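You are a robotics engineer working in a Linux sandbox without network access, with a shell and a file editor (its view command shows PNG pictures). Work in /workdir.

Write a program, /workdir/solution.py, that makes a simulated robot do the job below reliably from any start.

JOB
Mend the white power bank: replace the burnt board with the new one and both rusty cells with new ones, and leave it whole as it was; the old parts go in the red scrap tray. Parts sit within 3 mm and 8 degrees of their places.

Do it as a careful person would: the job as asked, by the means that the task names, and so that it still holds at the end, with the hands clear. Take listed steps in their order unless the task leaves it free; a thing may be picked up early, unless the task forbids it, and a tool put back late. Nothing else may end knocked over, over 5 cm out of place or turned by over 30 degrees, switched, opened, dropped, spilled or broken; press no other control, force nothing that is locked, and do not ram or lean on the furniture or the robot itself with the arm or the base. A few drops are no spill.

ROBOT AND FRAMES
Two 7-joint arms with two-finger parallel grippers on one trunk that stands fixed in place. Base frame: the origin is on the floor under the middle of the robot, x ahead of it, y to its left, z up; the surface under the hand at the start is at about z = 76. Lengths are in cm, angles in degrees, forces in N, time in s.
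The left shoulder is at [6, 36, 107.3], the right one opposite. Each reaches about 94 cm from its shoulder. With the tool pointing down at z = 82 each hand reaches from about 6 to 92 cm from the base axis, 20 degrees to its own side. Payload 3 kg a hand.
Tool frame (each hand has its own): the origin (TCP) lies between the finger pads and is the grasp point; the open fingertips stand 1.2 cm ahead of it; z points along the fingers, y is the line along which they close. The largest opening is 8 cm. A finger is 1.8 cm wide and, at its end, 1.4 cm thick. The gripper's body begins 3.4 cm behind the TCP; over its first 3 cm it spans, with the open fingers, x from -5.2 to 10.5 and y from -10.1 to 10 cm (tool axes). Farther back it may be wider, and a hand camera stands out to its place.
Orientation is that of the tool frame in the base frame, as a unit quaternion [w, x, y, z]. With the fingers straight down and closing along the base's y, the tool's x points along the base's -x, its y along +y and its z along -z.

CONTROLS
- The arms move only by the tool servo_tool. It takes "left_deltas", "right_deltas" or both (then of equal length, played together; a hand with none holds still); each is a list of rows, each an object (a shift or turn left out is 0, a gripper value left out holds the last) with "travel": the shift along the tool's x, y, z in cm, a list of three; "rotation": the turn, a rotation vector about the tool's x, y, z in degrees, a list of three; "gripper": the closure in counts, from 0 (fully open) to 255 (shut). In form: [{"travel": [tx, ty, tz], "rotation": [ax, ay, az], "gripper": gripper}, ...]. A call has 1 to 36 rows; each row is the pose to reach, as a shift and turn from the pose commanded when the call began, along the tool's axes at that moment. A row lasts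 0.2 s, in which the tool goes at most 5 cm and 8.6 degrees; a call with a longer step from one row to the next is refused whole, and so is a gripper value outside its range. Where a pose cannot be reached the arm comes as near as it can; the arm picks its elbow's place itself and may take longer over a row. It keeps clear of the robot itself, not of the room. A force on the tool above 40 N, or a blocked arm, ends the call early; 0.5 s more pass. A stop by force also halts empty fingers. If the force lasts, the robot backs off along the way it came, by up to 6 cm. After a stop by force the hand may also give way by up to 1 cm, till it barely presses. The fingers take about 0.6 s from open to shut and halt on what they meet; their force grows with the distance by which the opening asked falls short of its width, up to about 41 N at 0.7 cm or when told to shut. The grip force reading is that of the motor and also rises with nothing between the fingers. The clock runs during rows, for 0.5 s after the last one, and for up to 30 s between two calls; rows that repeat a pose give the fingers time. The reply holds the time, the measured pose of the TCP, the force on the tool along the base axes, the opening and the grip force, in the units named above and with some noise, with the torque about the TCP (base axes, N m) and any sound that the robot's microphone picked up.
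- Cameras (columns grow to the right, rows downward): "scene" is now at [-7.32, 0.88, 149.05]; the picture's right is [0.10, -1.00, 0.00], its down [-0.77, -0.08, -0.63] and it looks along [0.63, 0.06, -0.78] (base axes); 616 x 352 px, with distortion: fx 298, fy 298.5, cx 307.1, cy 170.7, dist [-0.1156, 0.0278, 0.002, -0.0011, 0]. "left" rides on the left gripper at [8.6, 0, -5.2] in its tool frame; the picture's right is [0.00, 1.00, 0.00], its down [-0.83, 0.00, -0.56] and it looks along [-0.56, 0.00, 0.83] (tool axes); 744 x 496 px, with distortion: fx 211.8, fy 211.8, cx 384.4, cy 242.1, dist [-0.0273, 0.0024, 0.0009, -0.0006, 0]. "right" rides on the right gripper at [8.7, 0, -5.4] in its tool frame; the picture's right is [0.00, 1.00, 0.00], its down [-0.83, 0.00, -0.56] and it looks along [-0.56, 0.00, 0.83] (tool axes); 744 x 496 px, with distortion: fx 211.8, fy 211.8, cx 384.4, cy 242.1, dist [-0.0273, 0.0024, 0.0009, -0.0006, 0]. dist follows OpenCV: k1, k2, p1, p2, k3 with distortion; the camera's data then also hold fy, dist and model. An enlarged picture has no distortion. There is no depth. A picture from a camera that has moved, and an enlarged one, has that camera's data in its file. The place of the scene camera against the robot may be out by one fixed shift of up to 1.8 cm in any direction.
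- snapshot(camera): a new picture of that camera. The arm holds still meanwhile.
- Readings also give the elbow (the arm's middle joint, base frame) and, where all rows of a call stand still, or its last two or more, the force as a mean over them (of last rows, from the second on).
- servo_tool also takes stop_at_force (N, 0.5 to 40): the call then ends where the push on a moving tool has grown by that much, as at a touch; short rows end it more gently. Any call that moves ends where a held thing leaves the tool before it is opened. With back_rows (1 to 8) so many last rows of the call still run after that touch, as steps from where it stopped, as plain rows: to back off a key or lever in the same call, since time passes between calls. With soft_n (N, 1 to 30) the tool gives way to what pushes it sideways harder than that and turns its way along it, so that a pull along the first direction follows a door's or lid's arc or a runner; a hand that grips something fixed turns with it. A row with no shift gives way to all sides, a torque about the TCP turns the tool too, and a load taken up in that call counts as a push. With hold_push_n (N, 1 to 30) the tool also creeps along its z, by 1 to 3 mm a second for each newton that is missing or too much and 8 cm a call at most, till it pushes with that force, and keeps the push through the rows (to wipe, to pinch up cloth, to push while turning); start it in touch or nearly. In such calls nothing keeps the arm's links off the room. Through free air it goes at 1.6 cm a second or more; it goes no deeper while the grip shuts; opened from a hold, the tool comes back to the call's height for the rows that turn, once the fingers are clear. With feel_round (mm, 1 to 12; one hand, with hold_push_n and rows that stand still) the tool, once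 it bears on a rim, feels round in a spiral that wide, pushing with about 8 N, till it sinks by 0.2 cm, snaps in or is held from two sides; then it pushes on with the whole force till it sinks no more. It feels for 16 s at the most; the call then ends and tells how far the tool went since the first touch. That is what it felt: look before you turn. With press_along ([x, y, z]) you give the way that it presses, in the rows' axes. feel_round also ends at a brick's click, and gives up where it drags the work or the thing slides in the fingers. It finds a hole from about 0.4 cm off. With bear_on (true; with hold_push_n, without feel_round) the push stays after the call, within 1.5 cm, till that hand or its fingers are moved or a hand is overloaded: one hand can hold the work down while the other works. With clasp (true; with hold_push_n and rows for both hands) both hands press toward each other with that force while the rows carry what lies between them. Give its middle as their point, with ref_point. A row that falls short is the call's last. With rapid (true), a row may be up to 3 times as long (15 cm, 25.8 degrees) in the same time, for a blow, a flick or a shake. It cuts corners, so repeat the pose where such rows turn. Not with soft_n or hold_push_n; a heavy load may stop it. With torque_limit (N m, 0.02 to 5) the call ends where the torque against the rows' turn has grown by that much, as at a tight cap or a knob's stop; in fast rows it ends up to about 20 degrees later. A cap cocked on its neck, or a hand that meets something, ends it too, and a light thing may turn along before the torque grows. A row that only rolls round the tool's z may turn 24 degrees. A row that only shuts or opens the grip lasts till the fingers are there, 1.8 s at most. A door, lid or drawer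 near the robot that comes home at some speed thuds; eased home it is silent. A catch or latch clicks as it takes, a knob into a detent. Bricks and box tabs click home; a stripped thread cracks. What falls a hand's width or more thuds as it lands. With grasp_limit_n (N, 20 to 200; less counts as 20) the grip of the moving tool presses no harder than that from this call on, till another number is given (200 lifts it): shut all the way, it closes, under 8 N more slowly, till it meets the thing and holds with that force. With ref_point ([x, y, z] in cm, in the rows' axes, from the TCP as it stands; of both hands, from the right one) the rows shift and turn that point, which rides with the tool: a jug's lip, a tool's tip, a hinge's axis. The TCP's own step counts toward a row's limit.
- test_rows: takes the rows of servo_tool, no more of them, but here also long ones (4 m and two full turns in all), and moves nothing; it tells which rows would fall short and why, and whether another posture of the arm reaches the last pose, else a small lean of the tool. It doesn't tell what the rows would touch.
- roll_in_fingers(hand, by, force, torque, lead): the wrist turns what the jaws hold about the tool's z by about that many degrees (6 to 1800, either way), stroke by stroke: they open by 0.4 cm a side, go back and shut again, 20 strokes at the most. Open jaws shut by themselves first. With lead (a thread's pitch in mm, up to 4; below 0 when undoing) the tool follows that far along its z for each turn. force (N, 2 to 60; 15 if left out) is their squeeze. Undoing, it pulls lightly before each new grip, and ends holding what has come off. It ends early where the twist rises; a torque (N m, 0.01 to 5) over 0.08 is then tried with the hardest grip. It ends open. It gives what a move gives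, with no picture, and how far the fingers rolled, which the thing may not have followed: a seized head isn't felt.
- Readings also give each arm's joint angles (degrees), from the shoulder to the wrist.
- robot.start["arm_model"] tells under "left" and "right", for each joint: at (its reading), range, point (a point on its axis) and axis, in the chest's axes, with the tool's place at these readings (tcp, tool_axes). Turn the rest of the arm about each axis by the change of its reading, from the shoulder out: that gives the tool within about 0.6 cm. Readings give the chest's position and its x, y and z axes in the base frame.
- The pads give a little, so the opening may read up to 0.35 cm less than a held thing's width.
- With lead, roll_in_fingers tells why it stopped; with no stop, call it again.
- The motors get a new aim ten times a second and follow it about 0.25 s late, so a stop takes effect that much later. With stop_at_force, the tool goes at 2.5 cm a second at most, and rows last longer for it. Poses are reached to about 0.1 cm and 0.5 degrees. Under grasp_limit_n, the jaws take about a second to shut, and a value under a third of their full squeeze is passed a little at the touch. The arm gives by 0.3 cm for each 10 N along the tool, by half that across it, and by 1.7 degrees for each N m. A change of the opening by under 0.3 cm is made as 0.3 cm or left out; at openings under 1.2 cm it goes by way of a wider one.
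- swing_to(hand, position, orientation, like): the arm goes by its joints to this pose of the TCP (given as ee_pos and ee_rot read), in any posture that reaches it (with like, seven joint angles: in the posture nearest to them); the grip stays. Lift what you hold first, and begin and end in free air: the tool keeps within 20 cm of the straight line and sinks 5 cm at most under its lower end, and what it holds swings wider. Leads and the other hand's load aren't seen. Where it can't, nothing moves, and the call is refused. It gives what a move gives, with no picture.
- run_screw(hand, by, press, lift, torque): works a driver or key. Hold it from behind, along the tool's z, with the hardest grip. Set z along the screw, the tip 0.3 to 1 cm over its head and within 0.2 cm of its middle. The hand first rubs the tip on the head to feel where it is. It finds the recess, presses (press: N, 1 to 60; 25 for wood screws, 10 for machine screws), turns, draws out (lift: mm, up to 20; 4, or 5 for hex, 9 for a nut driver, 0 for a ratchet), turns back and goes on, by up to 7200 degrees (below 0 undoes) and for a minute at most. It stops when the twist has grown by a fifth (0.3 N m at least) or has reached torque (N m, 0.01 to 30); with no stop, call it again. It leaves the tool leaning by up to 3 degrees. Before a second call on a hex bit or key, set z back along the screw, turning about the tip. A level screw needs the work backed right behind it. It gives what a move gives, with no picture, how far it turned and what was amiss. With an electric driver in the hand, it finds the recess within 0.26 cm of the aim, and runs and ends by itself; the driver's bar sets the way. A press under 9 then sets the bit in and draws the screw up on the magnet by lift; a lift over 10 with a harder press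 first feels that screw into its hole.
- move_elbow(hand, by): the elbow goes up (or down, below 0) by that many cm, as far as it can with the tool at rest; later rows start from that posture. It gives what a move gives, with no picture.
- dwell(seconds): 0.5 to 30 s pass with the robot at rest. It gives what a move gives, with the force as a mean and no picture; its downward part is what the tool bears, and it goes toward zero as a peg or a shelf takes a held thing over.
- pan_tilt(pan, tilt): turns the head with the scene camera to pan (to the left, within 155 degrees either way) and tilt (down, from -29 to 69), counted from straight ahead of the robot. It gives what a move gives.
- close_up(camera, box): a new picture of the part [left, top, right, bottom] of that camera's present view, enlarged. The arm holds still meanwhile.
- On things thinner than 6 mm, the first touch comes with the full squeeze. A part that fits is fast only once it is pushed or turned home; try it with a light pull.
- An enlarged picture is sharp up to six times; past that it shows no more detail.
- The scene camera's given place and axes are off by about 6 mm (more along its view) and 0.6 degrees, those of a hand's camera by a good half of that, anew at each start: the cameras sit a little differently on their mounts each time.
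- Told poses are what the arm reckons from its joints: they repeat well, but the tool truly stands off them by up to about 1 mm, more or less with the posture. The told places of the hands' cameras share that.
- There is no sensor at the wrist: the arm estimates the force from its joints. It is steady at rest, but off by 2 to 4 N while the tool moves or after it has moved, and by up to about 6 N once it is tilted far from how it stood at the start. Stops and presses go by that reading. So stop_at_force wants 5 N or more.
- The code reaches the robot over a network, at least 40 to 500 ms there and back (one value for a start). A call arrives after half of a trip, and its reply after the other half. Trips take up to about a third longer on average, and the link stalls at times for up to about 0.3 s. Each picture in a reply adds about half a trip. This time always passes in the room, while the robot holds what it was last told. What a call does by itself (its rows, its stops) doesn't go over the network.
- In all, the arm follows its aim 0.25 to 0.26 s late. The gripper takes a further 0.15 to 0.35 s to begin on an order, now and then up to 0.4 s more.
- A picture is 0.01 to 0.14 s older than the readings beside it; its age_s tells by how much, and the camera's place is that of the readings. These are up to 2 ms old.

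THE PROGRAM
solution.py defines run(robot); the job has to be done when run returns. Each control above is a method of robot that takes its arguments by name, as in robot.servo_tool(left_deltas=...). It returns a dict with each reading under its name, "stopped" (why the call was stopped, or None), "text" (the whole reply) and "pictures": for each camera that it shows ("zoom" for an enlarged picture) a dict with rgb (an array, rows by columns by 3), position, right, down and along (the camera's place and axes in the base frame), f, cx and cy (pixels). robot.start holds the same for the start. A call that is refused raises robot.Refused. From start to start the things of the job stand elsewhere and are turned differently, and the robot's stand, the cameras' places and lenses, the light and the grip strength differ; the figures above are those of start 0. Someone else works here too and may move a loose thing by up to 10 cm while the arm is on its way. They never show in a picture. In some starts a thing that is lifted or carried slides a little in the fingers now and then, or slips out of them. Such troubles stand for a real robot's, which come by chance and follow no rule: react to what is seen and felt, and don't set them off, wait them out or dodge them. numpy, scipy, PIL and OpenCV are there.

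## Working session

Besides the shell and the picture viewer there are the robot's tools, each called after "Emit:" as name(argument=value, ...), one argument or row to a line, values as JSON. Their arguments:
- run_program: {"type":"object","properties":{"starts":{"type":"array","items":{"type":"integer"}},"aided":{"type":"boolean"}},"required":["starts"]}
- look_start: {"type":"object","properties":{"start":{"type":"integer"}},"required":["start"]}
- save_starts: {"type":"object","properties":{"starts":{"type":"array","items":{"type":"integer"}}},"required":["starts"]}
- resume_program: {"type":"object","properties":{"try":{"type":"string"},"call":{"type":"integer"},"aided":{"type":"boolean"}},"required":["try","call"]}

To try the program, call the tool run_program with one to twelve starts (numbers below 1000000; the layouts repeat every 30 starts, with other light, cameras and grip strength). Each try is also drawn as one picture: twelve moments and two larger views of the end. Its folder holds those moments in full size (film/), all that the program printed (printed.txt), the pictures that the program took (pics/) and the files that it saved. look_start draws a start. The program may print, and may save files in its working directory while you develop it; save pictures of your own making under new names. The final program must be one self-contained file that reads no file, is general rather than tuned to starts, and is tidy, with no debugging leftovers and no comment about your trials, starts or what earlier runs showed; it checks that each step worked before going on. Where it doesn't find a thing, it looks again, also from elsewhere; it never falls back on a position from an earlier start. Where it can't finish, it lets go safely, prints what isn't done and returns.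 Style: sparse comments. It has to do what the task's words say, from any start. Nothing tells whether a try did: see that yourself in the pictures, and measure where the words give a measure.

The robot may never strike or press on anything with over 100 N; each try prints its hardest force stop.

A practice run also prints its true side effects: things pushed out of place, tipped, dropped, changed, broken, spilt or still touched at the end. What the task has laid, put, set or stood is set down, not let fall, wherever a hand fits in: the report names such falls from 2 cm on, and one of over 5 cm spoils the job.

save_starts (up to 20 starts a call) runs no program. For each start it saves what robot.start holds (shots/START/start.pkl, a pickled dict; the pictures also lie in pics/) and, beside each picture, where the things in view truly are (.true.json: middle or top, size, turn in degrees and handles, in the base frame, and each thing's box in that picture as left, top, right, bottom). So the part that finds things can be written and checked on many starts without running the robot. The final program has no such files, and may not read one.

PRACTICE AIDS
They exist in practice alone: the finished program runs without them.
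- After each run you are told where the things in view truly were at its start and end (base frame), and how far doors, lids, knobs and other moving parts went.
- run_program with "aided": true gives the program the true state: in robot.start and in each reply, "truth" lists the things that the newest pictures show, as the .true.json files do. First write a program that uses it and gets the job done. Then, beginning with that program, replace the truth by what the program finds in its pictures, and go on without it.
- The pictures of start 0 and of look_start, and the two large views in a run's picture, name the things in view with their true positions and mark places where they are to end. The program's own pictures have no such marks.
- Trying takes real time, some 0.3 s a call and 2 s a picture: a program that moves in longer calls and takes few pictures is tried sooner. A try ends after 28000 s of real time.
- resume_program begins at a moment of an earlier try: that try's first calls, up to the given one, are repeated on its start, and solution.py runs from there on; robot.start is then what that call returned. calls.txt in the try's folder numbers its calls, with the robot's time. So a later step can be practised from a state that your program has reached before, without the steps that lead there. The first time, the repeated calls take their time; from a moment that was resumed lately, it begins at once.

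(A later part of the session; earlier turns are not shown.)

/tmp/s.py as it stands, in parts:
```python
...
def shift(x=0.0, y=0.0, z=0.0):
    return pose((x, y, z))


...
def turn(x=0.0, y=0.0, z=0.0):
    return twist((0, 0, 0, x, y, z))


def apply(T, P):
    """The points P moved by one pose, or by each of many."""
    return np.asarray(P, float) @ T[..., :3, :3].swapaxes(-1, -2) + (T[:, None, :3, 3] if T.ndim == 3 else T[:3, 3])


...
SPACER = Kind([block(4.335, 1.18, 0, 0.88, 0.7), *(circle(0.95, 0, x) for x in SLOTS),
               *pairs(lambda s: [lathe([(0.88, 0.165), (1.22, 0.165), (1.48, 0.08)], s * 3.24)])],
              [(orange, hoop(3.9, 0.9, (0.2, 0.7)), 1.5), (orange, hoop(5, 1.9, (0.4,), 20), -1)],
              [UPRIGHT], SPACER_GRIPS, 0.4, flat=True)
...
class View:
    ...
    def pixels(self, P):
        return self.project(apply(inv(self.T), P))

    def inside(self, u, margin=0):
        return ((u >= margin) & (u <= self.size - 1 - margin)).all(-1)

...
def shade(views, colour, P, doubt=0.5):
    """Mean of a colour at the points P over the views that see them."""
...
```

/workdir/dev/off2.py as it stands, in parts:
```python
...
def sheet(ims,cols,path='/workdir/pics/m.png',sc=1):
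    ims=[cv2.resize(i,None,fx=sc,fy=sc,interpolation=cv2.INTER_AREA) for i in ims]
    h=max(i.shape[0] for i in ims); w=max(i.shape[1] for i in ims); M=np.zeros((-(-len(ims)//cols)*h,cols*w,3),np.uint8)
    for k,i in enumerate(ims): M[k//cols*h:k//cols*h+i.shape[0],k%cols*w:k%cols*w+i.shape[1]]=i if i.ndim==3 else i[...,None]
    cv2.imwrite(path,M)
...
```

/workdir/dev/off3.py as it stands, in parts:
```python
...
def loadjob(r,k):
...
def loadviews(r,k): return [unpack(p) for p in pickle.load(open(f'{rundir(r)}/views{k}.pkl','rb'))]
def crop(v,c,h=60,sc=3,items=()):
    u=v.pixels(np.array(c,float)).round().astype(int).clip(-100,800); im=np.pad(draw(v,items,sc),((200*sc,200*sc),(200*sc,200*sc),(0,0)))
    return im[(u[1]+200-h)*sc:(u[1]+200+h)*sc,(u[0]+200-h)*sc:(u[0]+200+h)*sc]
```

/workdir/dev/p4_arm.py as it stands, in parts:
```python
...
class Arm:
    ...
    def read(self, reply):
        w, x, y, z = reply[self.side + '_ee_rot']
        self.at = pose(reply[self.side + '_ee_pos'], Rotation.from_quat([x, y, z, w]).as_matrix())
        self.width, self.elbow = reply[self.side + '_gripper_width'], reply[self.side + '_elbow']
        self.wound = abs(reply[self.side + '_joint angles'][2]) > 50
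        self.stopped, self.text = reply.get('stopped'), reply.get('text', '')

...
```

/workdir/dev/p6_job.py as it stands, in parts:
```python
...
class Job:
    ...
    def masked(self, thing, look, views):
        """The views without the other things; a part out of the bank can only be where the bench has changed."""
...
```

Emit:
run_program(
  starts=[1074,1075,1076,1077,1078,1079,1098,1099],
)

```text
start 1074: the program ran to its end; ended at 745 s after 404 calls; force stops 0; side effects: none; picture: runs/051_start1074/film.png
truly, at the start (base frame, cm): green cell middle [35.2, -19.9, 76.9], turned 90.0 degrees; green cell middle [58.7, -22.8, 79.2], turned -23.0 degrees; new board middle [41.1, -30.6, 77.6], turned 137.0 degrees; white outer shell middle [50.0, -4.0, 83.5], turned -90.0 degrees; burnt board middle [50.0, -4.0, 86.4], turned -90.0 degrees; scrap top [50.0, 14.5, 76.4], turned -90.0 degrees; alcohol dish middle [69.0, -28.0, 84.4], slid to -0.0 (shut 0.0, open 0.7); alcohol dispenser middle [69.0, -28.0, 79.7], turned 90.0 degrees; glue tin lid middle [69.0, -18.0, 77.7], turned 90.0 degrees; tin of ultraviolet glue middle [69.0, -18.0, 77.0], turned 90.0 degrees; screen cleaner spray trigger middle [83.6, -7.5, 94.0], turned to -0.0 degrees (shut 0.0, open 20.0); tool pot middle [69.5, -8.8, 80.9], turned 90.0 degrees; warming plate dial middle [68.0, 20.8, 79.1], turned to -90.0 degrees (shut -90.0, open 90.0); new parts stand middle [44.1, -25.9, 76.7], turned -92.0 degrees; warming plate key middle [68.6, 15.2, 79.3], slid to -0.0 (shut 0.0, open 0.2); screen cleaner spray middle [80.5, -7.5, 87.2], turned -180.0 degrees
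truly, at the end (base frame, cm): green cell middle [50.0, -0.8, 82.0], turned 98.0 degrees; green cell middle [50.0, -5.1, 82.0], turned -43.0 degrees; orange cell spacer middle [50.1, -4.0, 85.6], turned -90.0 degrees; new board middle [50.1, -4.0, 86.4], turned -90.0 degrees; white outer shell middle [50.0, -4.0, 83.5], turned -90.0 degrees; burnt board middle [50.0, 16.8, 77.0], turned 180.0 degrees; rusty cell middle [48.8, 19.5, 77.3], turned 93.0 degrees; rusty cell middle [49.7, 10.4, 77.3], turned 90.0 degrees; scrap top [50.0, 14.8, 76.4], turned -91.0 degrees; new parts stand middle [44.1, -25.9, 76.7], turned -92.0 degrees; ultraviolet lamp box key middle [68.7, 43.0, 77.9], slid to -0.0 (shut 0.0, open 0.2); alcohol dish middle [69.0, -28.0, 84.4], slid to -0.0 (shut 0.0, open 0.7); ultraviolet box lid middle [75.1, 50.0, 82.1], turned to -0.0 degrees (shut 0.0, open 100.0); blue back cover middle [71.5, -50.1, 76.1], turned -2.0 degrees; alcohol dispenser middle [69.0, -28.0, 79.7], turned 90.0 degrees; ultraviolet lamp box middle [75.3, 50.0, 78.8], turned -90.0 degrees
truly, parts that move: alcohol dish slides from 0 (shut) to 7 (open) mm: -0 at the start, -0 to -0 on the way, -0 at the end; screen cleaner spray trigger turns from 0 (shut) to 20 (open) degrees: -0 at the start, -0 to -0 on the way, -0 at the end; warming plate dial turns from -90 (shut) to 90 (open) degrees: -90 at the start, -90 to -90 on the way, -90 at the end; warming plate key slides from 0 (shut) to 2 (open) mm: -0 at the start, -0 to -0 on the way, -0 at the end; ultraviolet lamp box key slides from 0 (shut) to 2 (open) mm: -0 at the start, -0 to -0 on the way, -0 at the end; ultraviolet box lid turns from 0 (shut) to 100 (open) degrees: -0 at the start, -0 to -0 on the way, -0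 at the end; cell charger key slides from 0 (shut) to 2 (open) mm: -0 at the start, -0 to -0 on the way, -0 at the end
The power bank is mended and the old parts are in the scrap tray.

start 1075: the program ran to its end; ended at 769 s after 371 calls; force stops 0; side effects: none; picture: runs/051_start1075/film.png
truly, at the start (base frame, cm): green cell middle [47.0, -16.6, 79.2], turned 52.0 degrees; green cell middle [67.5, 2.6, 79.2], turned -116.0 degrees; new board middle [42.5, -1.2, 76.6], turned 69.0 degrees; white outer shell middle [55.0, 11.0, 83.5], turned -90.0 degrees; burnt board middle [55.0, 11.0, 86.4], turned -90.0 degrees; scrap top [55.0, 29.5, 76.4], turned -90.0 degrees; new parts stand middle [54.6, -7.5, 76.7], turned -90.0 degrees; blue bench vice middle [55.9, 11.0, 78.0], turned -90.0 degrees; alcohol dish middle [74.0, -13.0, 84.4], slid to -0.0 (shut 0.0, open 0.7); red scrap tray middle [55.0, 29.5, 77.2], turned -90.0 degrees; alcohol dispenser middle [74.0, -13.0, 79.7], turned 90.0 degrees; warming plate dial middle [73.0, 35.8, 79.1], turned to -90.0 degrees (shut -90.0, open 90.0); glue tin lid middle [74.0, -3.0, 77.7], turned 90.0 degrees; warming plate key middle [73.6, 30.2, 79.3], slid to -0.0 (shut 0.0, open 0.2); tin of ultraviolet glue middle [74.0, -3.0, 77.0], turned 90.0 degrees; tool pot middle [74.5, 6.2, 80.9], turned 90.0 degrees
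truly, at the end (base frame, cm): green cell middle [55.0, 10.0, 82.0], turned 35.0 degrees; green cell middle [55.0, 14.2, 82.0], turned -60.0 degrees; orange cell spacer middle [55.0, 11.0, 85.6], turned -90.0 degrees; new board middle [55.0, 11.0, 86.4], turned -90.0 degrees; white outer shell middle [55.0, 11.0, 83.5], turned -90.0 degrees; burnt board middle [55.1, 32.0, 77.0], turned 1.0 degrees; rusty cell middle [54.5, 34.6, 77.3], turned 86.0 degrees; rusty cell middle [55.8, 25.3, 77.3], turned -105.0 degrees; scrap top [55.1, 29.9, 76.4], turned -89.0 degrees; red scrap tray middle [55.1, 29.9, 77.2], turned -89.0 degrees; warming plate dial middle [73.0, 35.8, 79.1], turned to -90.0 degrees (shut -90.0, open 90.0); ultraviolet lamp box key middle [73.7, 58.0, 77.9], slid to -0.0 (shut 0.0, open 0.2)
truly, parts that move: alcohol dish slides from 0 (shut) to 7 (open) mm: -0 at the start, -0 to -0 on the way, -0 at the end; warming plate dial turns from -90 (shut) to 90 (open) degrees: -90 at the start, -90 to -90 on the way, -90 at the end; warming plate key slides from 0 (shut) to 2 (open) mm: -0 at the start, -0 to -0 on the way, -0 at the end; cell charger key slides from 0 (shut) to 2 (open) mm: -0 at the start, -0 to -0 on the way, -0 at the end; screen cleaner spray trigger turns from 0 (shut) to 20 (open) degrees: -0 at the start, -0 to -0 on the way, -0 at the end; ultraviolet lamp box key slides from 0 (shut) to 2 (open) mm: -0 at the start, -0 to -0 on the way, -0 at the end; ultraviolet box lid turns from 0 (shut) to 100 (open) degrees: -0 at the start, -0 to -0 on the way, -0 at the end
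The power bank is mended and the old parts are in the scrap tray.

start 1076: the program ran to its end; ended at 598 s after 331 calls; force stops 0; side effects: none; picture: runs/051_start1076/film.png
truly, at the start (base frame, cm): green cell middle [42.1, -7.0, 79.2], turned -155.0 degrees; green cell middle [57.2, -15.6, 79.2], turned 28.0 degrees; new board middle [59.9, -31.2, 76.6], turned 179.0 degrees; white outer shell middle [55.0, -4.0, 83.5], turned -90.0 degrees; burnt board middle [55.0, -4.0, 86.4], turned -90.0 degrees; scrap top [55.0, 14.5, 76.4], turned -90.0 degrees; alcohol dish middle [74.0, -28.0, 84.4], slid to -0.0 (shut 0.0, open 0.7); red scrap tray middle [55.0, 14.5, 77.2], turned -90.0 degrees; new parts stand middle [49.8, -28.8, 76.7], turned -71.0 degrees; alcohol dispenser middle [74.0, -28.0, 79.7], turned 90.0 degrees; glue tin lid middle [74.0, -18.0, 77.7], turned 90.0 degrees; blue bench vice middle [55.9, -4.0, 78.0], turned -90.0 degrees; tool pot middle [74.5, -8.8, 80.9], turned 90.0 degrees; tin of ultraviolet glue middle [74.0, -18.0, 77.0], turned 90.0 degrees; warming plate dial middle [73.0, 20.8, 79.1], turned to -90.0 degrees (shut -90.0, open 90.0); screen cleaner spray trigger middle [88.6, -7.5, 94.0], turned to -0.0 degrees (shut 0.0, open 20.0)
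truly, at the end (base frame, cm): green cell middle [54.9, -0.7, 82.0], turned -129.0 degrees; green cell middle [54.9, -5.0, 82.0], turned 38.0 degrees; orange cell spacer middle [54.9, -3.9, 85.6], turned -90.0 degrees; new board middle [55.0, -3.9, 86.4], turned -90.0 degrees; white outer shell middle [54.9, -3.9, 83.5], turned -90.0 degrees; burnt board middle [54.9, 16.7, 77.0], turned 0.0 degrees; rusty cell middle [54.3, 19.3, 77.3], turned 90.0 degrees; rusty cell middle [54.3, 10.3, 77.3], turned 75.0 degrees; scrap top [55.0, 14.6, 76.4], turned -90.0 degrees; new parts stand middle [49.8, -28.8, 76.7], turned -71.0 degrees; ultraviolet lamp box key middle [73.7, 43.0, 77.9], slid to -0.0 (shut 0.0, open 0.2); alcohol dish middle [74.0, -28.0, 84.4], slid to -0.0 (shut 0.0, open 0.7)
truly, parts that move: alcohol dish slides from 0 (shut) to 7 (open) mm: -0 at the start, -0 to -0 on the way, -0 at the end; warming plate dial turns from -90 (shut) to 90 (open) degrees: -90 at the start, -90 to -90 on the way, -90 at the end; screen cleaner spray trigger turns from 0 (shut) to 20 (open) degrees: -0 at the start, -0 to -0 on the way, -0 at the end; cell charger key slides from 0 (shut) to 2 (open) mm: -0 at the start, -0 to -0 on the way, -0 at the end; ultraviolet lamp box key slides from 0 (shut) to 2 (open) mm: -0 at the start, -0 to -0 on the way, -0 at the end; warming plate key slides from 0 (shut) to 2 (open) mm: -0 at the start, -0 to -0 on the way, -0 at the end; ultraviolet box lid turns from 0 (shut) to 100 (open) degrees: -0 at the start, -0 to -0 on the way, -0 at the end
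The power bank is mended and the old parts are in the scrap tray.

start 1077: the program ran to its end; ended at 776 s after 361 calls; force stops 0; side effects: none; picture: runs/051_start1077/film.png
truly, at the start (base frame, cm): green cell middle [51.0, -16.7, 79.2], turned 108.0 degrees; green cell middle [68.7, -30.3, 79.2], turned -123.0 degrees; new board middle [52.9, -33.6, 77.0], turned -54.0 degrees; white outer shell middle [60.0, -9.0, 83.5], turned -90.0 degrees; burnt board middle [60.0, -9.0, 86.4], turned -90.0 degrees; scrap top [60.0, 9.5, 76.4], turned -90.0 degrees; warming plate dial middle [78.0, 15.8, 79.1], turned to -90.0 degrees (shut -90.0, open 90.0); red scrap tray middle [60.0, 9.5, 77.2], turned -90.0 degrees; warming plate key middle [78.6, 10.2, 79.3], slid to -0.0 (shut 0.0, open 0.2); warming plate middle [85.3, 18.0, 79.7], turned -90.0 degrees; new parts stand middle [58.0, -31.1, 76.7], turned -91.0 degrees; ultraviolet lamp box key middle [78.7, 38.0, 77.9], slid to -0.0 (shut 0.0, open 0.2); cell charger key middle [80.2, -5.3, 78.6], slid to -0.0 (shut 0.0, open 0.2); blue bench vice middle [60.9, -9.0, 78.0], turned -90.0 degrees; alcohol dish middle [79.0, -33.0, 84.4], slid to -0.0 (shut 0.0, open 0.7); cell charger middle [85.3, -2.0, 77.4], turned -90.0 degrees
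truly, at the end (base frame, cm): green cell middle [60.0, -10.0, 82.0], turned 132.0 degrees; green cell middle [60.0, -5.8, 82.0], turned -64.0 degrees; orange cell spacer middle [60.0, -9.0, 85.6], turned -90.0 degrees; new board middle [60.1, -9.0, 86.4], turned -90.0 degrees; white outer shell middle [60.0, -9.0, 83.5], turned -90.0 degrees; burnt board middle [59.9, 11.6, 77.0], turned 0.0 degrees; rusty cell middle [60.4, 14.4, 77.3], turned 91.0 degrees; rusty cell middle [59.5, 4.7, 77.3], turned -89.0 degrees; scrap top [60.0, 9.5, 76.4], turned -90.0 degrees; new parts stand middle [58.0, -31.1, 76.7], turned -91.0 degrees
truly, parts that move: warming plate dial turns from -90 (shut) to 90 (open) degrees: -90 at the start, -90 to -90 on the way, -90 at the end; warming plate key slides from 0 (shut) to 2 (open) mm: -0 at the start, -0 to -0 on the way, -0 at the end; ultraviolet lamp box key slides from 0 (shut) to 2 (open) mm: -0 at the start, -0 to -0 on the way, -0 at the end; cell charger key slides from 0 (shut) to 2 (open) mm: -0 at the start, -0 to -0 on the way, -0 at the end; alcohol dish slides from 0 (shut) to 7 (open) mm: -0 at the start, -0 to -0 on the way, -0 at the end; screen cleaner spray trigger turns from 0 (shut) to 20 (open) degrees: -0 at the start, -0 to -0 on the way, -0 at the end; ultraviolet box lid turns from 0 (shut) to 100 (open) degrees: -0 at the start, -0 to -0 on the way, -0 at the end
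The power bank is mended and the old parts are in the scrap tray.

start 1078: the program ran to its end; ended at 679 s after 394 calls; force stops 0; side effects: none; picture: runs/051_start1078/film.png
truly, at the start (base frame, cm): green cell middle [39.5, -13.7, 79.2], turned 26.0 degrees; green cell middle [36.9, -9.5, 79.2], turned 92.0 degrees; new board middle [61.8, -25.4, 76.6], turned -104.0 degrees; white outer shell middle [50.0, -9.0, 83.5], turned -90.0 degrees; burnt board middle [50.0, -9.0, 86.4], turned -90.0 degrees; scrap top [50.0, 9.5, 76.4], turned -90.0 degrees; red scrap tray middle [50.0, 9.5, 77.2], turned -90.0 degrees; alcohol dish middle [69.0, -33.0, 84.4], slid to -0.0 (shut 0.0, open 0.7); warming plate key middle [68.6, 10.2, 79.3], slid to -0.0 (shut 0.0, open 0.2); warming plate dial middle [68.0, 15.8, 79.1], turned to -90.0 degrees (shut -90.0, open 90.0); alcohol dispenser middle [69.0, -33.0, 79.7], turned 90.0 degrees; blue bench vice middle [50.9, -9.0, 78.0], turned -90.0 degrees; warming plate middle [75.3, 18.0, 79.7], turned -90.0 degrees; new parts stand middle [49.6, -27.5, 76.7], turned -90.0 degrees; cell charger key middle [70.2, -5.3, 78.6], slid to -0.0 (shut 0.0, open 0.2); glue tin lid middle [69.0, -23.0, 77.7], turned 90.0 degrees
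truly, at the end (base frame, cm): green cell middle [50.0, -5.8, 82.0], turned 56.0 degrees; green cell middle [50.0, -10.1, 82.0], turned 98.0 degrees; orange cell spacer middle [50.1, -9.0, 85.6], turned -90.0 degrees; new board middle [50.1, -9.0, 86.4], turned -90.0 degrees; white outer shell middle [50.0, -9.0, 83.5], turned -90.0 degrees; burnt board middle [49.9, 11.6, 77.0], turned 180.0 degrees; rusty cell middle [50.3, 14.2, 77.3], turned 91.0 degrees; rusty cell middle [50.3, 3.7, 77.3], turned 88.0 degrees; scrap top [50.0, 9.3, 76.4], turned -90.0 degrees; new parts stand middle [49.6, -27.5, 76.7], turned -90.0 degrees; alcohol dish middle [69.0, -33.0, 84.4], slid to -0.0 (shut 0.0, open 0.7); ultraviolet lamp box key middle [68.7, 38.0, 77.9], slid to -0.0 (shut 0.0, open 0.2); alcohol dispenser middle [69.0, -33.0, 79.7], turned 90.0 degrees; ultraviolet box lid middle [75.1, 45.0, 82.1], turned to -0.0 degrees (shut 0.0, open 100.0); blue back cover middle [71.5, -55.1, 76.1], turned -2.0 degrees; ultraviolet lamp box middle [75.3, 45.0, 78.8], turned -90.0 degrees
truly, parts that move: alcohol dish slides from 0 (shut) to 7 (open) mm: -0 at the start, -0 to -0 on the way, -0 at the end; warming plate key slides from 0 (shut) to 2 (open) mm: -0 at the start, -0 to -0 on the way, -0 at the end; warming plate dial turns from -90 (shut) to 90 (open) degrees: -90 at the start, -90 to -90 on the way, -90 at the end; cell charger key slides from 0 (shut) to 2 (open) mm: -0 at the start, -0 to -0 on the way, -0 at the end; screen cleaner spray trigger turns from 0 (shut) to 20 (open) degrees: -0 at the start, -0 to -0 on the way, -0 at the end; ultraviolet lamp box key slides from 0 (shut) to 2 (open) mm: -0 at the start, -0 to -0 on the way, -0 at the end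; ultraviolet box lid turns from 0 (shut) to 100 (open) degrees: -0 at the start, -0 to -0 on the way, -0 at the end
The power bank is mended and the old parts are in the scrap tray.

start 1079: the program ran to its end; ended at 1043 s after 532 calls; force stops 0; side effects: none; picture: runs/051_start1079/film.png
truly, at the start (base frame, cm): green cell middle [54.6, 1.3, 76.9], turned -149.0 degrees; green cell middle [70.5, -9.0, 79.2], turned 53.0 degrees; new board middle [49.2, -1.6, 76.6], turned 125.0 degrees; white outer shell middle [60.0, 11.0, 83.5], turned -90.0 degrees; burnt board middle [60.0, 11.0, 86.4], turned -90.0 degrees; scrap top [60.0, 29.5, 76.4], turned -90.0 degrees; alcohol dish middle [79.0, -13.0, 84.4], slid to -0.0 (shut 0.0, open 0.7); red scrap tray middle [60.0, 29.5, 77.2], turned -90.0 degrees; alcohol dispenser middle [79.0, -13.0, 79.7], turned 90.0 degrees; new parts stand middle [60.9, -9.6, 76.7], turned -92.0 degrees; blue bench vice middle [60.9, 11.0, 78.0], turned -90.0 degrees; glue tin lid middle [79.0, -3.0, 77.7], turned 90.0 degrees; tin of ultraviolet glue middle [79.0, -3.0, 77.0], turned 90.0 degrees; blue back cover middle [81.5, -35.1, 76.1], turned -2.0 degrees; glue brush middle [87.0, -7.1, 76.6], turned 96.0 degrees; tool pot middle [79.5, 6.2, 80.9], turned 90.0 degrees
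truly, at the end (base frame, cm): green cell middle [60.0, 10.0, 82.0], turned -104.0 degrees; green cell middle [60.0, 14.2, 82.0], turned 127.0 degrees; orange cell spacer middle [60.0, 11.0, 85.6], turned -90.0 degrees; new board middle [60.0, 11.0, 86.4], turned -90.0 degrees; white outer shell middle [60.0, 11.0, 83.5], turned -90.0 degrees; burnt board middle [60.0, 31.6, 77.0], turned 0.0 degrees; rusty cell middle [60.8, 25.3, 77.3], turned 74.0 degrees; rusty cell middle [59.4, 34.4, 77.3], turned -90.0 degrees; scrap top [60.0, 29.5, 76.4], turned -90.0 degrees; red scrap tray middle [60.0, 29.5, 77.2], turned -90.0 degrees
truly, parts that move: alcohol dish slides from 0 (shut) to 7 (open) mm: -0 at the start, -0 to -0 on the way, -0 at the end; screen cleaner spray trigger turns from 0 (shut) to 20 (open) degrees: -0 at the start, -0 to -0 on the way, -0 at the end; cell charger key slides from 0 (shut) to 2 (open) mm: -0 at the start, -0 to -0 on the way, -0 at the end; warming plate dial turns from -90 (shut) to 90 (open) degrees: -90 at the start, -90 to -90 on the way, -90 at the end; warming plate key slides from 0 (shut) to 2 (open) mm: -0 at the start, -0 to -0 on the way, -0 at the end; ultraviolet lamp box key slides from 0 (shut) to 2 (open) mm: -0 at the start, -0 to -0 on the way, -0 at the end; ultraviolet box lid turns from 0 (shut) to 100 (open) degrees: -0 at the start, -0 to -0 on the way, -0 at the end
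The power bank is mended and the old parts are in the scrap tray.

start 1098: the program ran to its end; ended at 698 s after 384 calls; force stops 0; side effects: none; picture: runs/051_start1098/film.png
truly, at the start (base frame, cm): green cell middle [37.7, -9.7, 79.2], turned 145.0 degrees; green cell middle [42.2, -11.7, 76.9], turned 92.0 degrees; new board middle [61.8, -7.5, 76.6], turned 107.0 degrees; white outer shell middle [50.0, 11.0, 83.5], turned -90.0 degrees; burnt board middle [50.0, 11.0, 86.4], turned -90.0 degrees; scrap top [50.0, 29.5, 76.4], turned -90.0 degrees; alcohol dish middle [69.0, -13.0, 84.4], slid to -0.0 (shut 0.0, open 0.7); new parts stand middle [50.0, -4.6, 76.7], turned -90.0 degrees; alcohol dispenser middle [69.0, -13.0, 79.7], turned 90.0 degrees; red scrap tray middle [50.0, 29.5, 77.2], turned -90.0 degrees; glue tin lid middle [69.0, -3.0, 77.7], turned 90.0 degrees; tin of ultraviolet glue middle [69.0, -3.0, 77.0], turned 90.0 degrees; blue bench vice middle [50.9, 11.0, 78.0], turned -90.0 degrees; tool pot middle [69.5, 6.2, 80.9], turned 90.0 degrees; screen cleaner spray trigger middle [83.6, 7.5, 94.0], turned to -0.0 degrees (shut 0.0, open 20.0); warming plate key middle [68.6, 30.2, 79.3], slid to -0.0 (shut 0.0, open 0.2)
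truly, at the end (base frame, cm): green cell middle [50.0, 10.0, 82.0], turned 136.0 degrees; green cell middle [50.0, 14.2, 82.0], turned 146.0 degrees; orange cell spacer middle [50.0, 11.1, 85.6], turned -90.0 degrees; new board middle [50.0, 11.1, 86.4], turned -90.0 degrees; white outer shell middle [50.0, 11.0, 83.5], turned -90.0 degrees; burnt board middle [49.9, 31.6, 77.0], turned 0.0 degrees; rusty cell middle [49.4, 34.3, 77.3], turned 87.0 degrees; rusty cell middle [50.4, 24.3, 77.3], turned 88.0 degrees; scrap top [50.0, 29.5, 76.4], turned -89.0 degrees; red scrap tray middle [50.0, 29.5, 77.2], turned -89.0 degrees; warming plate dial middle [68.0, 35.8, 79.1], turned to -90.0 degrees (shut -90.0, open 90.0); ultraviolet lamp box key middle [68.7, 58.0, 77.9], slid to -0.0 (shut 0.0, open 0.2); warming plate key middle [68.6, 30.2, 79.3], slid to -0.0 (shut 0.0, open 0.2); flex cable end middle [68.5, -66.0, 77.9], turned to -0.0 degrees (shut -100.0, open 100.0); warming plate middle [75.3, 38.0, 79.7], turned -90.0 degrees; blue back cover middle [71.5, -35.1, 76.1], turned -2.0 degrees
truly, parts that move: alcohol dish slides from 0 (shut) to 7 (open) mm: -0 at the start, -0 to -0 on the way, -0 at the end; screen cleaner spray trigger turns from 0 (shut) to 20 (open) degrees: -0 at the start, -0 to -0 on the way, -0 at the end; warming plate key slides from 0 (shut) to 2 (open) mm: -0 at the start, -0 to -0 on the way, -0 at the end; warming plate dial turns from -90 (shut) to 90 (open) degrees: -90 at the start, -90 to -90 on the way, -90 at the end; ultraviolet lamp box key slides from 0 (shut) to 2 (open) mm: -0 at the start, -0 to -0 on the way, -0 at the end; cell charger key slides from 0 (shut) to 2 (open) mm: -0 at the start, -0 to -0 on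 the way, -0 at the end; flex cable end turns from -100 (shut) to 100 (open) degrees: -0 at the start, -0 to -0 on the way, -0 at the end; ultraviolet box lid turns from 0 (shut) to 100 (open) degrees: -0 at the start, -0 to -0 on the way, -0 at the end
The power bank is mended and the old parts are in the scrap tray.

start 1099: the program ran to its end; ended at 741 s after 388 calls; force stops 0; side effects: none; picture: runs/051_start1099/film.png
truly, at the start (base frame, cm): green cell middle [60.7, -25.2, 79.6], turned -51.0 degrees; green cell middle [72.5, -8.0, 79.2], turned 54.0 degrees; new board middle [49.3, -24.5, 76.6], turned 179.0 degrees; white outer shell middle [60.0, -4.0, 83.5], turned -90.0 degrees; burnt board middle [60.0, -4.0, 86.4], turned -90.0 degrees; scrap top [60.0, 14.5, 76.4], turned -90.0 degrees; red scrap tray middle [60.0, 14.5, 77.2], turned -90.0 degrees; alcohol dish middle [79.0, -28.0, 84.4], slid to -0.0 (shut 0.0, open 0.7); new parts stand middle [62.5, -25.8, 76.7], turned -90.0 degrees; warming plate dial middle [78.0, 20.8, 79.1], turned to -90.0 degrees (shut -90.0, open 90.0); blue bench vice middle [60.9, -4.0, 78.0], turned -90.0 degrees; warming plate key middle [78.6, 15.2, 79.3], slid to -0.0 (shut 0.0, open 0.2); alcohol dispenser middle [79.0, -28.0, 79.7], turned 90.0 degrees; glue tin lid middle [79.0, -18.0, 77.7], turned 90.0 degrees; warming plate middle [85.3, 23.0, 79.7], turned -90.0 degrees; tin of ultraviolet glue middle [79.0, -18.0, 77.0], turned 90.0 degrees
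truly, at the end (base frame, cm): green cell middle [60.0, -5.1, 82.0], turned -28.0 degrees; green cell middle [60.0, -0.9, 82.0], turned -7.0 degrees; orange cell spacer middle [60.0, -4.0, 85.6], turned -90.0 degrees; new board middle [60.1, -4.1, 86.4], turned -90.0 degrees; white outer shell middle [60.0, -4.0, 83.5], turned -90.0 degrees; burnt board middle [59.9, 16.8, 77.0], turned 0.0 degrees; rusty cell middle [59.8, 10.1, 77.3], turned -105.0 degrees; rusty cell middle [59.4, 19.5, 77.3], turned 86.0 degrees; scrap top [60.1, 14.9, 76.4], turned -89.0 degrees; new parts stand middle [62.5, -25.8, 76.7], turned -90.0 degrees
truly, parts that move: alcohol dish slides from 0 (shut) to 7 (open) mm: -0 at the start, -0 to -0 on the way, -0 at the end; warming plate dial turns from -90 (shut) to 90 (open) degrees: -90 at the start, -90 to -90 on the way, -90 at the end; warming plate key slides from 0 (shut) to 2 (open) mm: -0 at the start, -0 to -0 on the way, -0 at the end; screen cleaner spray trigger turns from 0 (shut) to 20 (open) degrees: -0 at the start, -0 to -0 on the way, -0 at the end; cell charger key slides from 0 (shut) to 2 (open) mm: -0 at the start, -0 to -0 on the way, -0 at the end; ultraviolet lamp box key slides from 0 (shut) to 2 (open) mm: -0 at the start, -0 to -0 on the way, -0 at the end; ultraviolet box lid turns from 0 (shut) to 100 (open) degrees: -0 at the start, -0 to -0 on the way, -0 at the end
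The power bank is mended and the old parts are in the scrap tray.
```

```bash
cd /workdir; python tools/sm.py 051 | grep -v " fit[0-9]" | grep -v "plan new board" | cut -c1-170
```

```text
== 051_start1074 last step 14 [404 745s] END [ 89.3 57.7 63.5 168.9 109.9 80.7 194.2] snap
  s9 @187 button_up True [10.15 -0.12 11.92]
  s9 @188 test_rows: left hand would fall short: row 4, 5 (row 4: joint 7 at its end (1 is at the shoulder); short by 0.4 cm and 69.0 degrees; another posture of the arm 
  s9 @192 test_rows: right hand would fall short: row 2, 3, 4, 5 (row 2: joint 2, 4 at its end (1 is at the shoulder); short by 0.6 cm and 3.0 degrees; another posture of
  s9 @192 plan new cell right None None
  s9 @193 test_rows: left hand would fall short: row 4, 5 (row 4: joint 7 at its end (1 is at the shoulder); short by 4.4 cm and 78.0 degrees; another posture of the arm 
  s9 @194 test_rows: left hand would fall short: row 4, 5 (row 4: joint 7 at its end (1 is at the shoulder); short by 4.3 cm and 77.0 degrees; another posture of the arm 
  s9 @195 test_rows: left hand would fall short: row 4, 5 (row 4: joint 7 at its end (1 is at the shoulder); short by 4.4 cm and 79.0 degrees; another posture of the arm 
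  s9 @196 test_rows: left hand would fall short: row 4, 5 (row 4: joint 7 at its end (1 is at the shoulder); short by 4.4 cm and 78.0 degrees; another posture of the arm 
  s9 @197 test_rows: left hand would fall short: row 4, 5 (row 4: joint 7 at its end (1 is at the shoulder); short by 4.4 cm and 78.0 degrees; another posture of the arm 
  s9 @199 plan new cell right (([-0. , -3.2, -105. , -0. ]), 1.75, 0) [35.17 -19.94 77.52 0.09 15.69 179.68]
  s9 @221 plan new cell right None None
  s9 @226 plan new cell left (([-0. , -5.7, -45. , 0. ]), 1.75, 0.0) [42.14 31.26 77.55 -22.95 39.41 30.21]
  s9 @250 plan new cell left (([-0., -5., 0., 0.]), 1.75, 0.0) [39.86 32.09 80.96 -0.04 0.42 -74.89]
  s11 @312 test_rows: right hand would fall short: row 4, 5 (row 4: the arm would meet the robot's body; short by 0.3 cm and 57.0 degrees; another posture of the arm reac
== 051_start1075 last step 14 [371 769s] END [117. 58. 139.8 157.7 131.7 94.7 114. ] snap
  s11 @239 LOST new board in examine line 1220
  s11 @239 RECOVER new board loose
  s11 @267 find BOARD 1.26 (([42.08, -10.93, 76.61]), 'h-109 l1')
  s11 @296 test_rows: right hand would fall short: row 4, 5 (row 4: joint 7 at its end (1 is at the shoulder); short by 0.3 cm and 59.0 degrees; another posture of the ar
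== 051_start1076 last step 14 [331 598s] END [119.8 72.1 121.1 154.5 140.8 95.6 118.9] snap

== 051_start1077 last step 14 [361 776s] END [ 61.6 48.3 65.2 149.9 63.9 80.7 112.8] snap
  s11 @295 hold False [-0.16 -0.05 0.38 0.37 6.8 0.85] w 0.24
== 051_start1078 last step 14 [394 679s] END [107.1 50.7 61.9 155.9 74.2 68.7 119.8] snap
  s10 @217 LOST spacer in examine line 1220
  s10 @217 RECOVER spacer loose
  s10 @245 find SPACER 1.39 (([45.15, 22.41, 76.88]), 'h-91 l2')
  s10 @247 plan spacer left (([-0. , -1.42, -0. , -180. ]), 2.3, 0.0) [45.15 22.39 77.56 1.86 0.09 -91.16]
  s12 @343 hold False [0.01 -0. 1.39 -0.24 -0.03 0.12] w 2.83
  s12 @356 plan shell right (([-0. , -6.1, 0. , 0. ]), 2.85, 0.0) [35.92 -5.02 82.08 -0.22 0. 89.9 ]
== 051_start1079 last step 14 [527 1043s] END [143.4 64.4 131.7 156.7 142.2 87.5 113.4] snap
  s6 @127 short: ['left hand out of reach, approached as far as the arm can: row 3 (row 3: joint 6 at its end (1 is at the shoulder); short by 4.2 cm and 0.0 degrees)']
  s6 @128 short: ['left hand out of reach, approached as far as the arm can: row 5 (row 5: joint 6 at its end (1 is at the shoulder); short by 0.3 cm and 1.0 degrees)']
  s6 @128 lower short 4.18 [-2.73 -0.02 -3.17 0.3 0.67 0.13]
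  s6 @157 find SPACER 0.84 (([49.98, 46.45, 76.95]), 'h91 l3')
  s6 @184 find SPACER 0.83 (([50. , 46.47, 76.93]), 'h91 l3')
  s9 @253 button_up True [11.02 0.33 11.43]
  s9 @253 plan new cell left None None
  s9 @258 plan new cell right (([-0. , -3.24, -69.28, 69.28]), 6.45, 0) [54.62 1.26 77.45 0.51 0.31 30.97]
  s9 @265 servo_tool {'stop_at_force': 7} STOP: touch row 2 [] [54.76, 1.32, 77.74] F [-0.4, -0.4, 0.7] w 7.33
  s9 @285 plan new cell right None None
  s9 @290 plan new cell left (([-0. , -5.7, -45. , 0. ]), 1.75, 0.0) [46.09 13.31 77.55 22.57 -38.48 -149.61]
  s9 @317 plan new cell left (([-0., -5., 0., 0.]), 1.75, 0.0) [48.03 15.15 80.97 -0.14 0.13 -60.17]
  s9 @327 servo_tool {} STOP: stopped in row 4 (left hand): the held thing left the tool; the commanded pose is now the measured one [] [48.01, 15.24, 93.18] F [2.4, 0.5,
  s9 @328 LOST new cell in hover line 1389
  s9 @328 RECOVER new cell loose
  s9 @357 find CELL 1.30 (([51.54, 17.29, 77.08]), 'h83 l87')
  s9 @361 button_up False [-15.97 0.14 -4.84]
  s9 @361 plan new cell right None None
  s9 @365 plan new cell left (([-0. , -5.7, -45. , 0. ]), 1.75, 0.0) [49.61 16.09 77.54 24.61 -38.56 -147.45]
  s9 @391 plan new cell left (([-0., -5., 0., 0.]), 1.75, 0.0) [45.95 15.09 81.09 -0.55 0.07 -75.42]
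== 051_start1098 last step 14 [384 698s] END [124.3 66.7 121.7 160.8 123.9 89.6 118.8] snap
  s9 @190 button_up False [-10.23 0.58 -5.16]
  s9 @195 plan new cell left (([-0. , -5.7, -45. , 0. ]), 1.75, 0.0) [39.66 -11.78 77.55 1.64 -45.24 -177.93]
  s9 @207 test_rows: left hand would fall short: row 3, 4 (row 3: joint 5, 6 at its end (1 is at the shoulder); short by 12.7 cm and 25.0 degrees; another posture of the 
  s9 @223 plan new cell left (([-0., -5., 0., 0.]), 1.75, 0.0) [37.96 -18.95 81.01 -0.18 -0.37 -75.39]
  s11 @311 test_rows: left hand would fall short: row 4, 5 (row 4: joint 7 at its end (1 is at the shoulder); short by 0.6 cm and 113.0 degrees; another posture of the ar
== 051_start1099 last step 14 [388 740s] END [126.7 62.8 122.4 149.1 134.6 88.5 125.4] snap
  s4 @108 hold False [-0.08 0. 0.28 0.01 0.07 -0.09] w 2.24
  s10 @240 LOST spacer in examine line 1220
  s10 @240 RECOVER spacer loose
  s10 @269 find SPACER 1.38 (([51.6 , 22.29, 76.98]), 'h93 l3')
  s10 @269 plan spacer right None None
  s10 @273 plan spacer left (([2.2 , -1.42, 0. , 0. ]), 2.3, 0) [51.49 24.44 77.78 3.05 -0.8 -87.28]
  s10 @295 plan spacer left (([-0. , -1.42, 0. , 0. ]), 2.3, 0.0) [45.93 -4.04 77.42 -0.18 -0.02 -90.21]
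```

```bash
cd /workdir && grep -n "SPACER\|spacer" runs/051_start1079/log.txt | sed 's/  */ /g; s/array//g' | cut -c1-150 | sed -n 6,22p; cat > dev/t31.py <<'EOF'
exec(open('/workdir/dev/off3.py').read())
job=loadjob('051_start1079','viewstate2'); V=loadviews('051_start1079',2); th=job.spacer
print(th.T[:3,3]); T=shift(50,46.45,76)@turn(z=90)
M=job.masked(th,SPACER,V)
for name,VV in (('masked',M),('plain',V)): print(name,[round(float(shade(VV,col,apply(T,p),2).mean()),2) for col,p,w in SPACER.probes])
ims=[]; c=np.array([50,46.45,76.5])
for v,m in zip(V,M):
    u=v.pixels(c).round().astype(int)
    if v.inside(u,2):
        print(u,v.rgb[u[1],u[0]],round(float(shade([m],orange,apply(T,SPACER.core)).mean()),2),round(float(shade([v],orange,apply(T,SPACER.core)).mean()),2),round(float(shade([m],orange,apply(T,SPACER.probes[1][1])).mean()),2))
        ims.append(crop(v,c,50,2))
sheet(ims,4)
EOF
python dev/t31.py
```

```text
58:[100 215s] fit020 SPACER v1 sp0.05 share 0.91 d [ 0.01 0.01 -0.02 0.07 -0.05 -0.14] at [49.99 47.06 88.39] h-89.8 l0.0
59:[100 215s] fit021 SPACER v1 sp0.40 share 0.90 d [ 0.01 0.01 -0.02 0.07 -0.04 -0.14] at [49.99 47.06 88.39] h-89.8 l0.0
63:[106 230s] fit022 SPACER v1 sp0.20 share 0.94 d [-0.01 -0.03 0. -0.18 0.03 -0.12] at [49.94 47.05 76.02] h-90.0 l0.1
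85:[157 316s] likeness SPACER [0.67]
90:[157 316s] find SPACER 0.84 (([49.98, 46.45, 76.95]), 'h91 l3')
97:[184 359s] find SPACER 0.83 (([50. , 46.47, 76.93]), 'h91 l3')
200:[357 696s] likeness SPACER [0.85]
254:[418 827s] STEP 10 putting the spacer back (real 1515s)
255:[420 831s] fit099 SPACER v1 sp0.40 share 0.92 d [-0.58 -0.08 -0.17 1.36 -1.73 -0.62] at [49.89 47.05 76.05] h-90.0 l1.0
256:[422 833s] fit100 SPACER v2 sp0.40 share 0.91 d [-0. 0.04 -0.04 0.77 -0.21 0.02] at [49.95 47.05 76.01] h-90.0 l0.2
257:[422 833s] fit101 SPACER v2 sp0.50 share 0.91 d [-0. 0. 0. 0.02 -0. -0. ] at [49.95 47.05 76.01] h-90.0 l0.2
258:[422 833s] fit102 SPACER v2 sp0.50 share 0.90 d [ 0. 0.1 -0.02 -19.55 -0.02 -0. ] at [49.95 47.05 76.01] h-90.0 l0.3
259:[422 833s] fit103 SPACER v2 sp0.50 share 0.90 d [ -0. 0.19 -0.07 -39.31 -0.02 -0.01] at [49.96 47.05 76.01] h-90.0 l0.5
260:[422 833s] fit104 SPACER v2 sp0.50 share 0.48 d [ -0.04 0.07 0.14 -24.35 -0.61 -0.15] at [50.16 47.08 76.26] h-90.0 l35.5
261:[422 833s] fit105 SPACER v2 sp0.50 share 0.35 d [ 0.02 -0.75 0.19 4.21 -0.97 0.11] at [49.67 47.03 76.61] h-89.9 l84.0
262:[422 833s] fit106 SPACER v2 sp0.50 share 0.41 d [ 0.03 0.75 -0.07 -7.19 5.44 0.75] at [51.11 47.06 76.42] h-89.6 l92.7
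263:[422 833s] fit107 SPACER v2 sp0.50 share 0.49 d [ 0.05 0.94 0.18 -20.41 -0.02 0.1 ] at [51.23 47.01 76.73] h-89.9 l99.4
[49.941 47.053 76.018]
masked [0.53, 0.01]
plain [0.53, 0.01]
[420 200] [249 159  88] 0.9 0.9 0.02
[489  69] [254 214 161] 0.16 0.16 0.0
[560 157] [255 185 126] 0.3 0.3 0.0
[646   7] [255 237 192] 0.17 0.17 0.0
[640 210] [246 154  83] 0.96 0.96 0.05
[730  98] [255 209 157] 0.21 0.21 0.0
[716 228] [228 142  66] 0.79 0.79 0.0
[699 133] [245 194 132] 0.3 0.3 0.0
```

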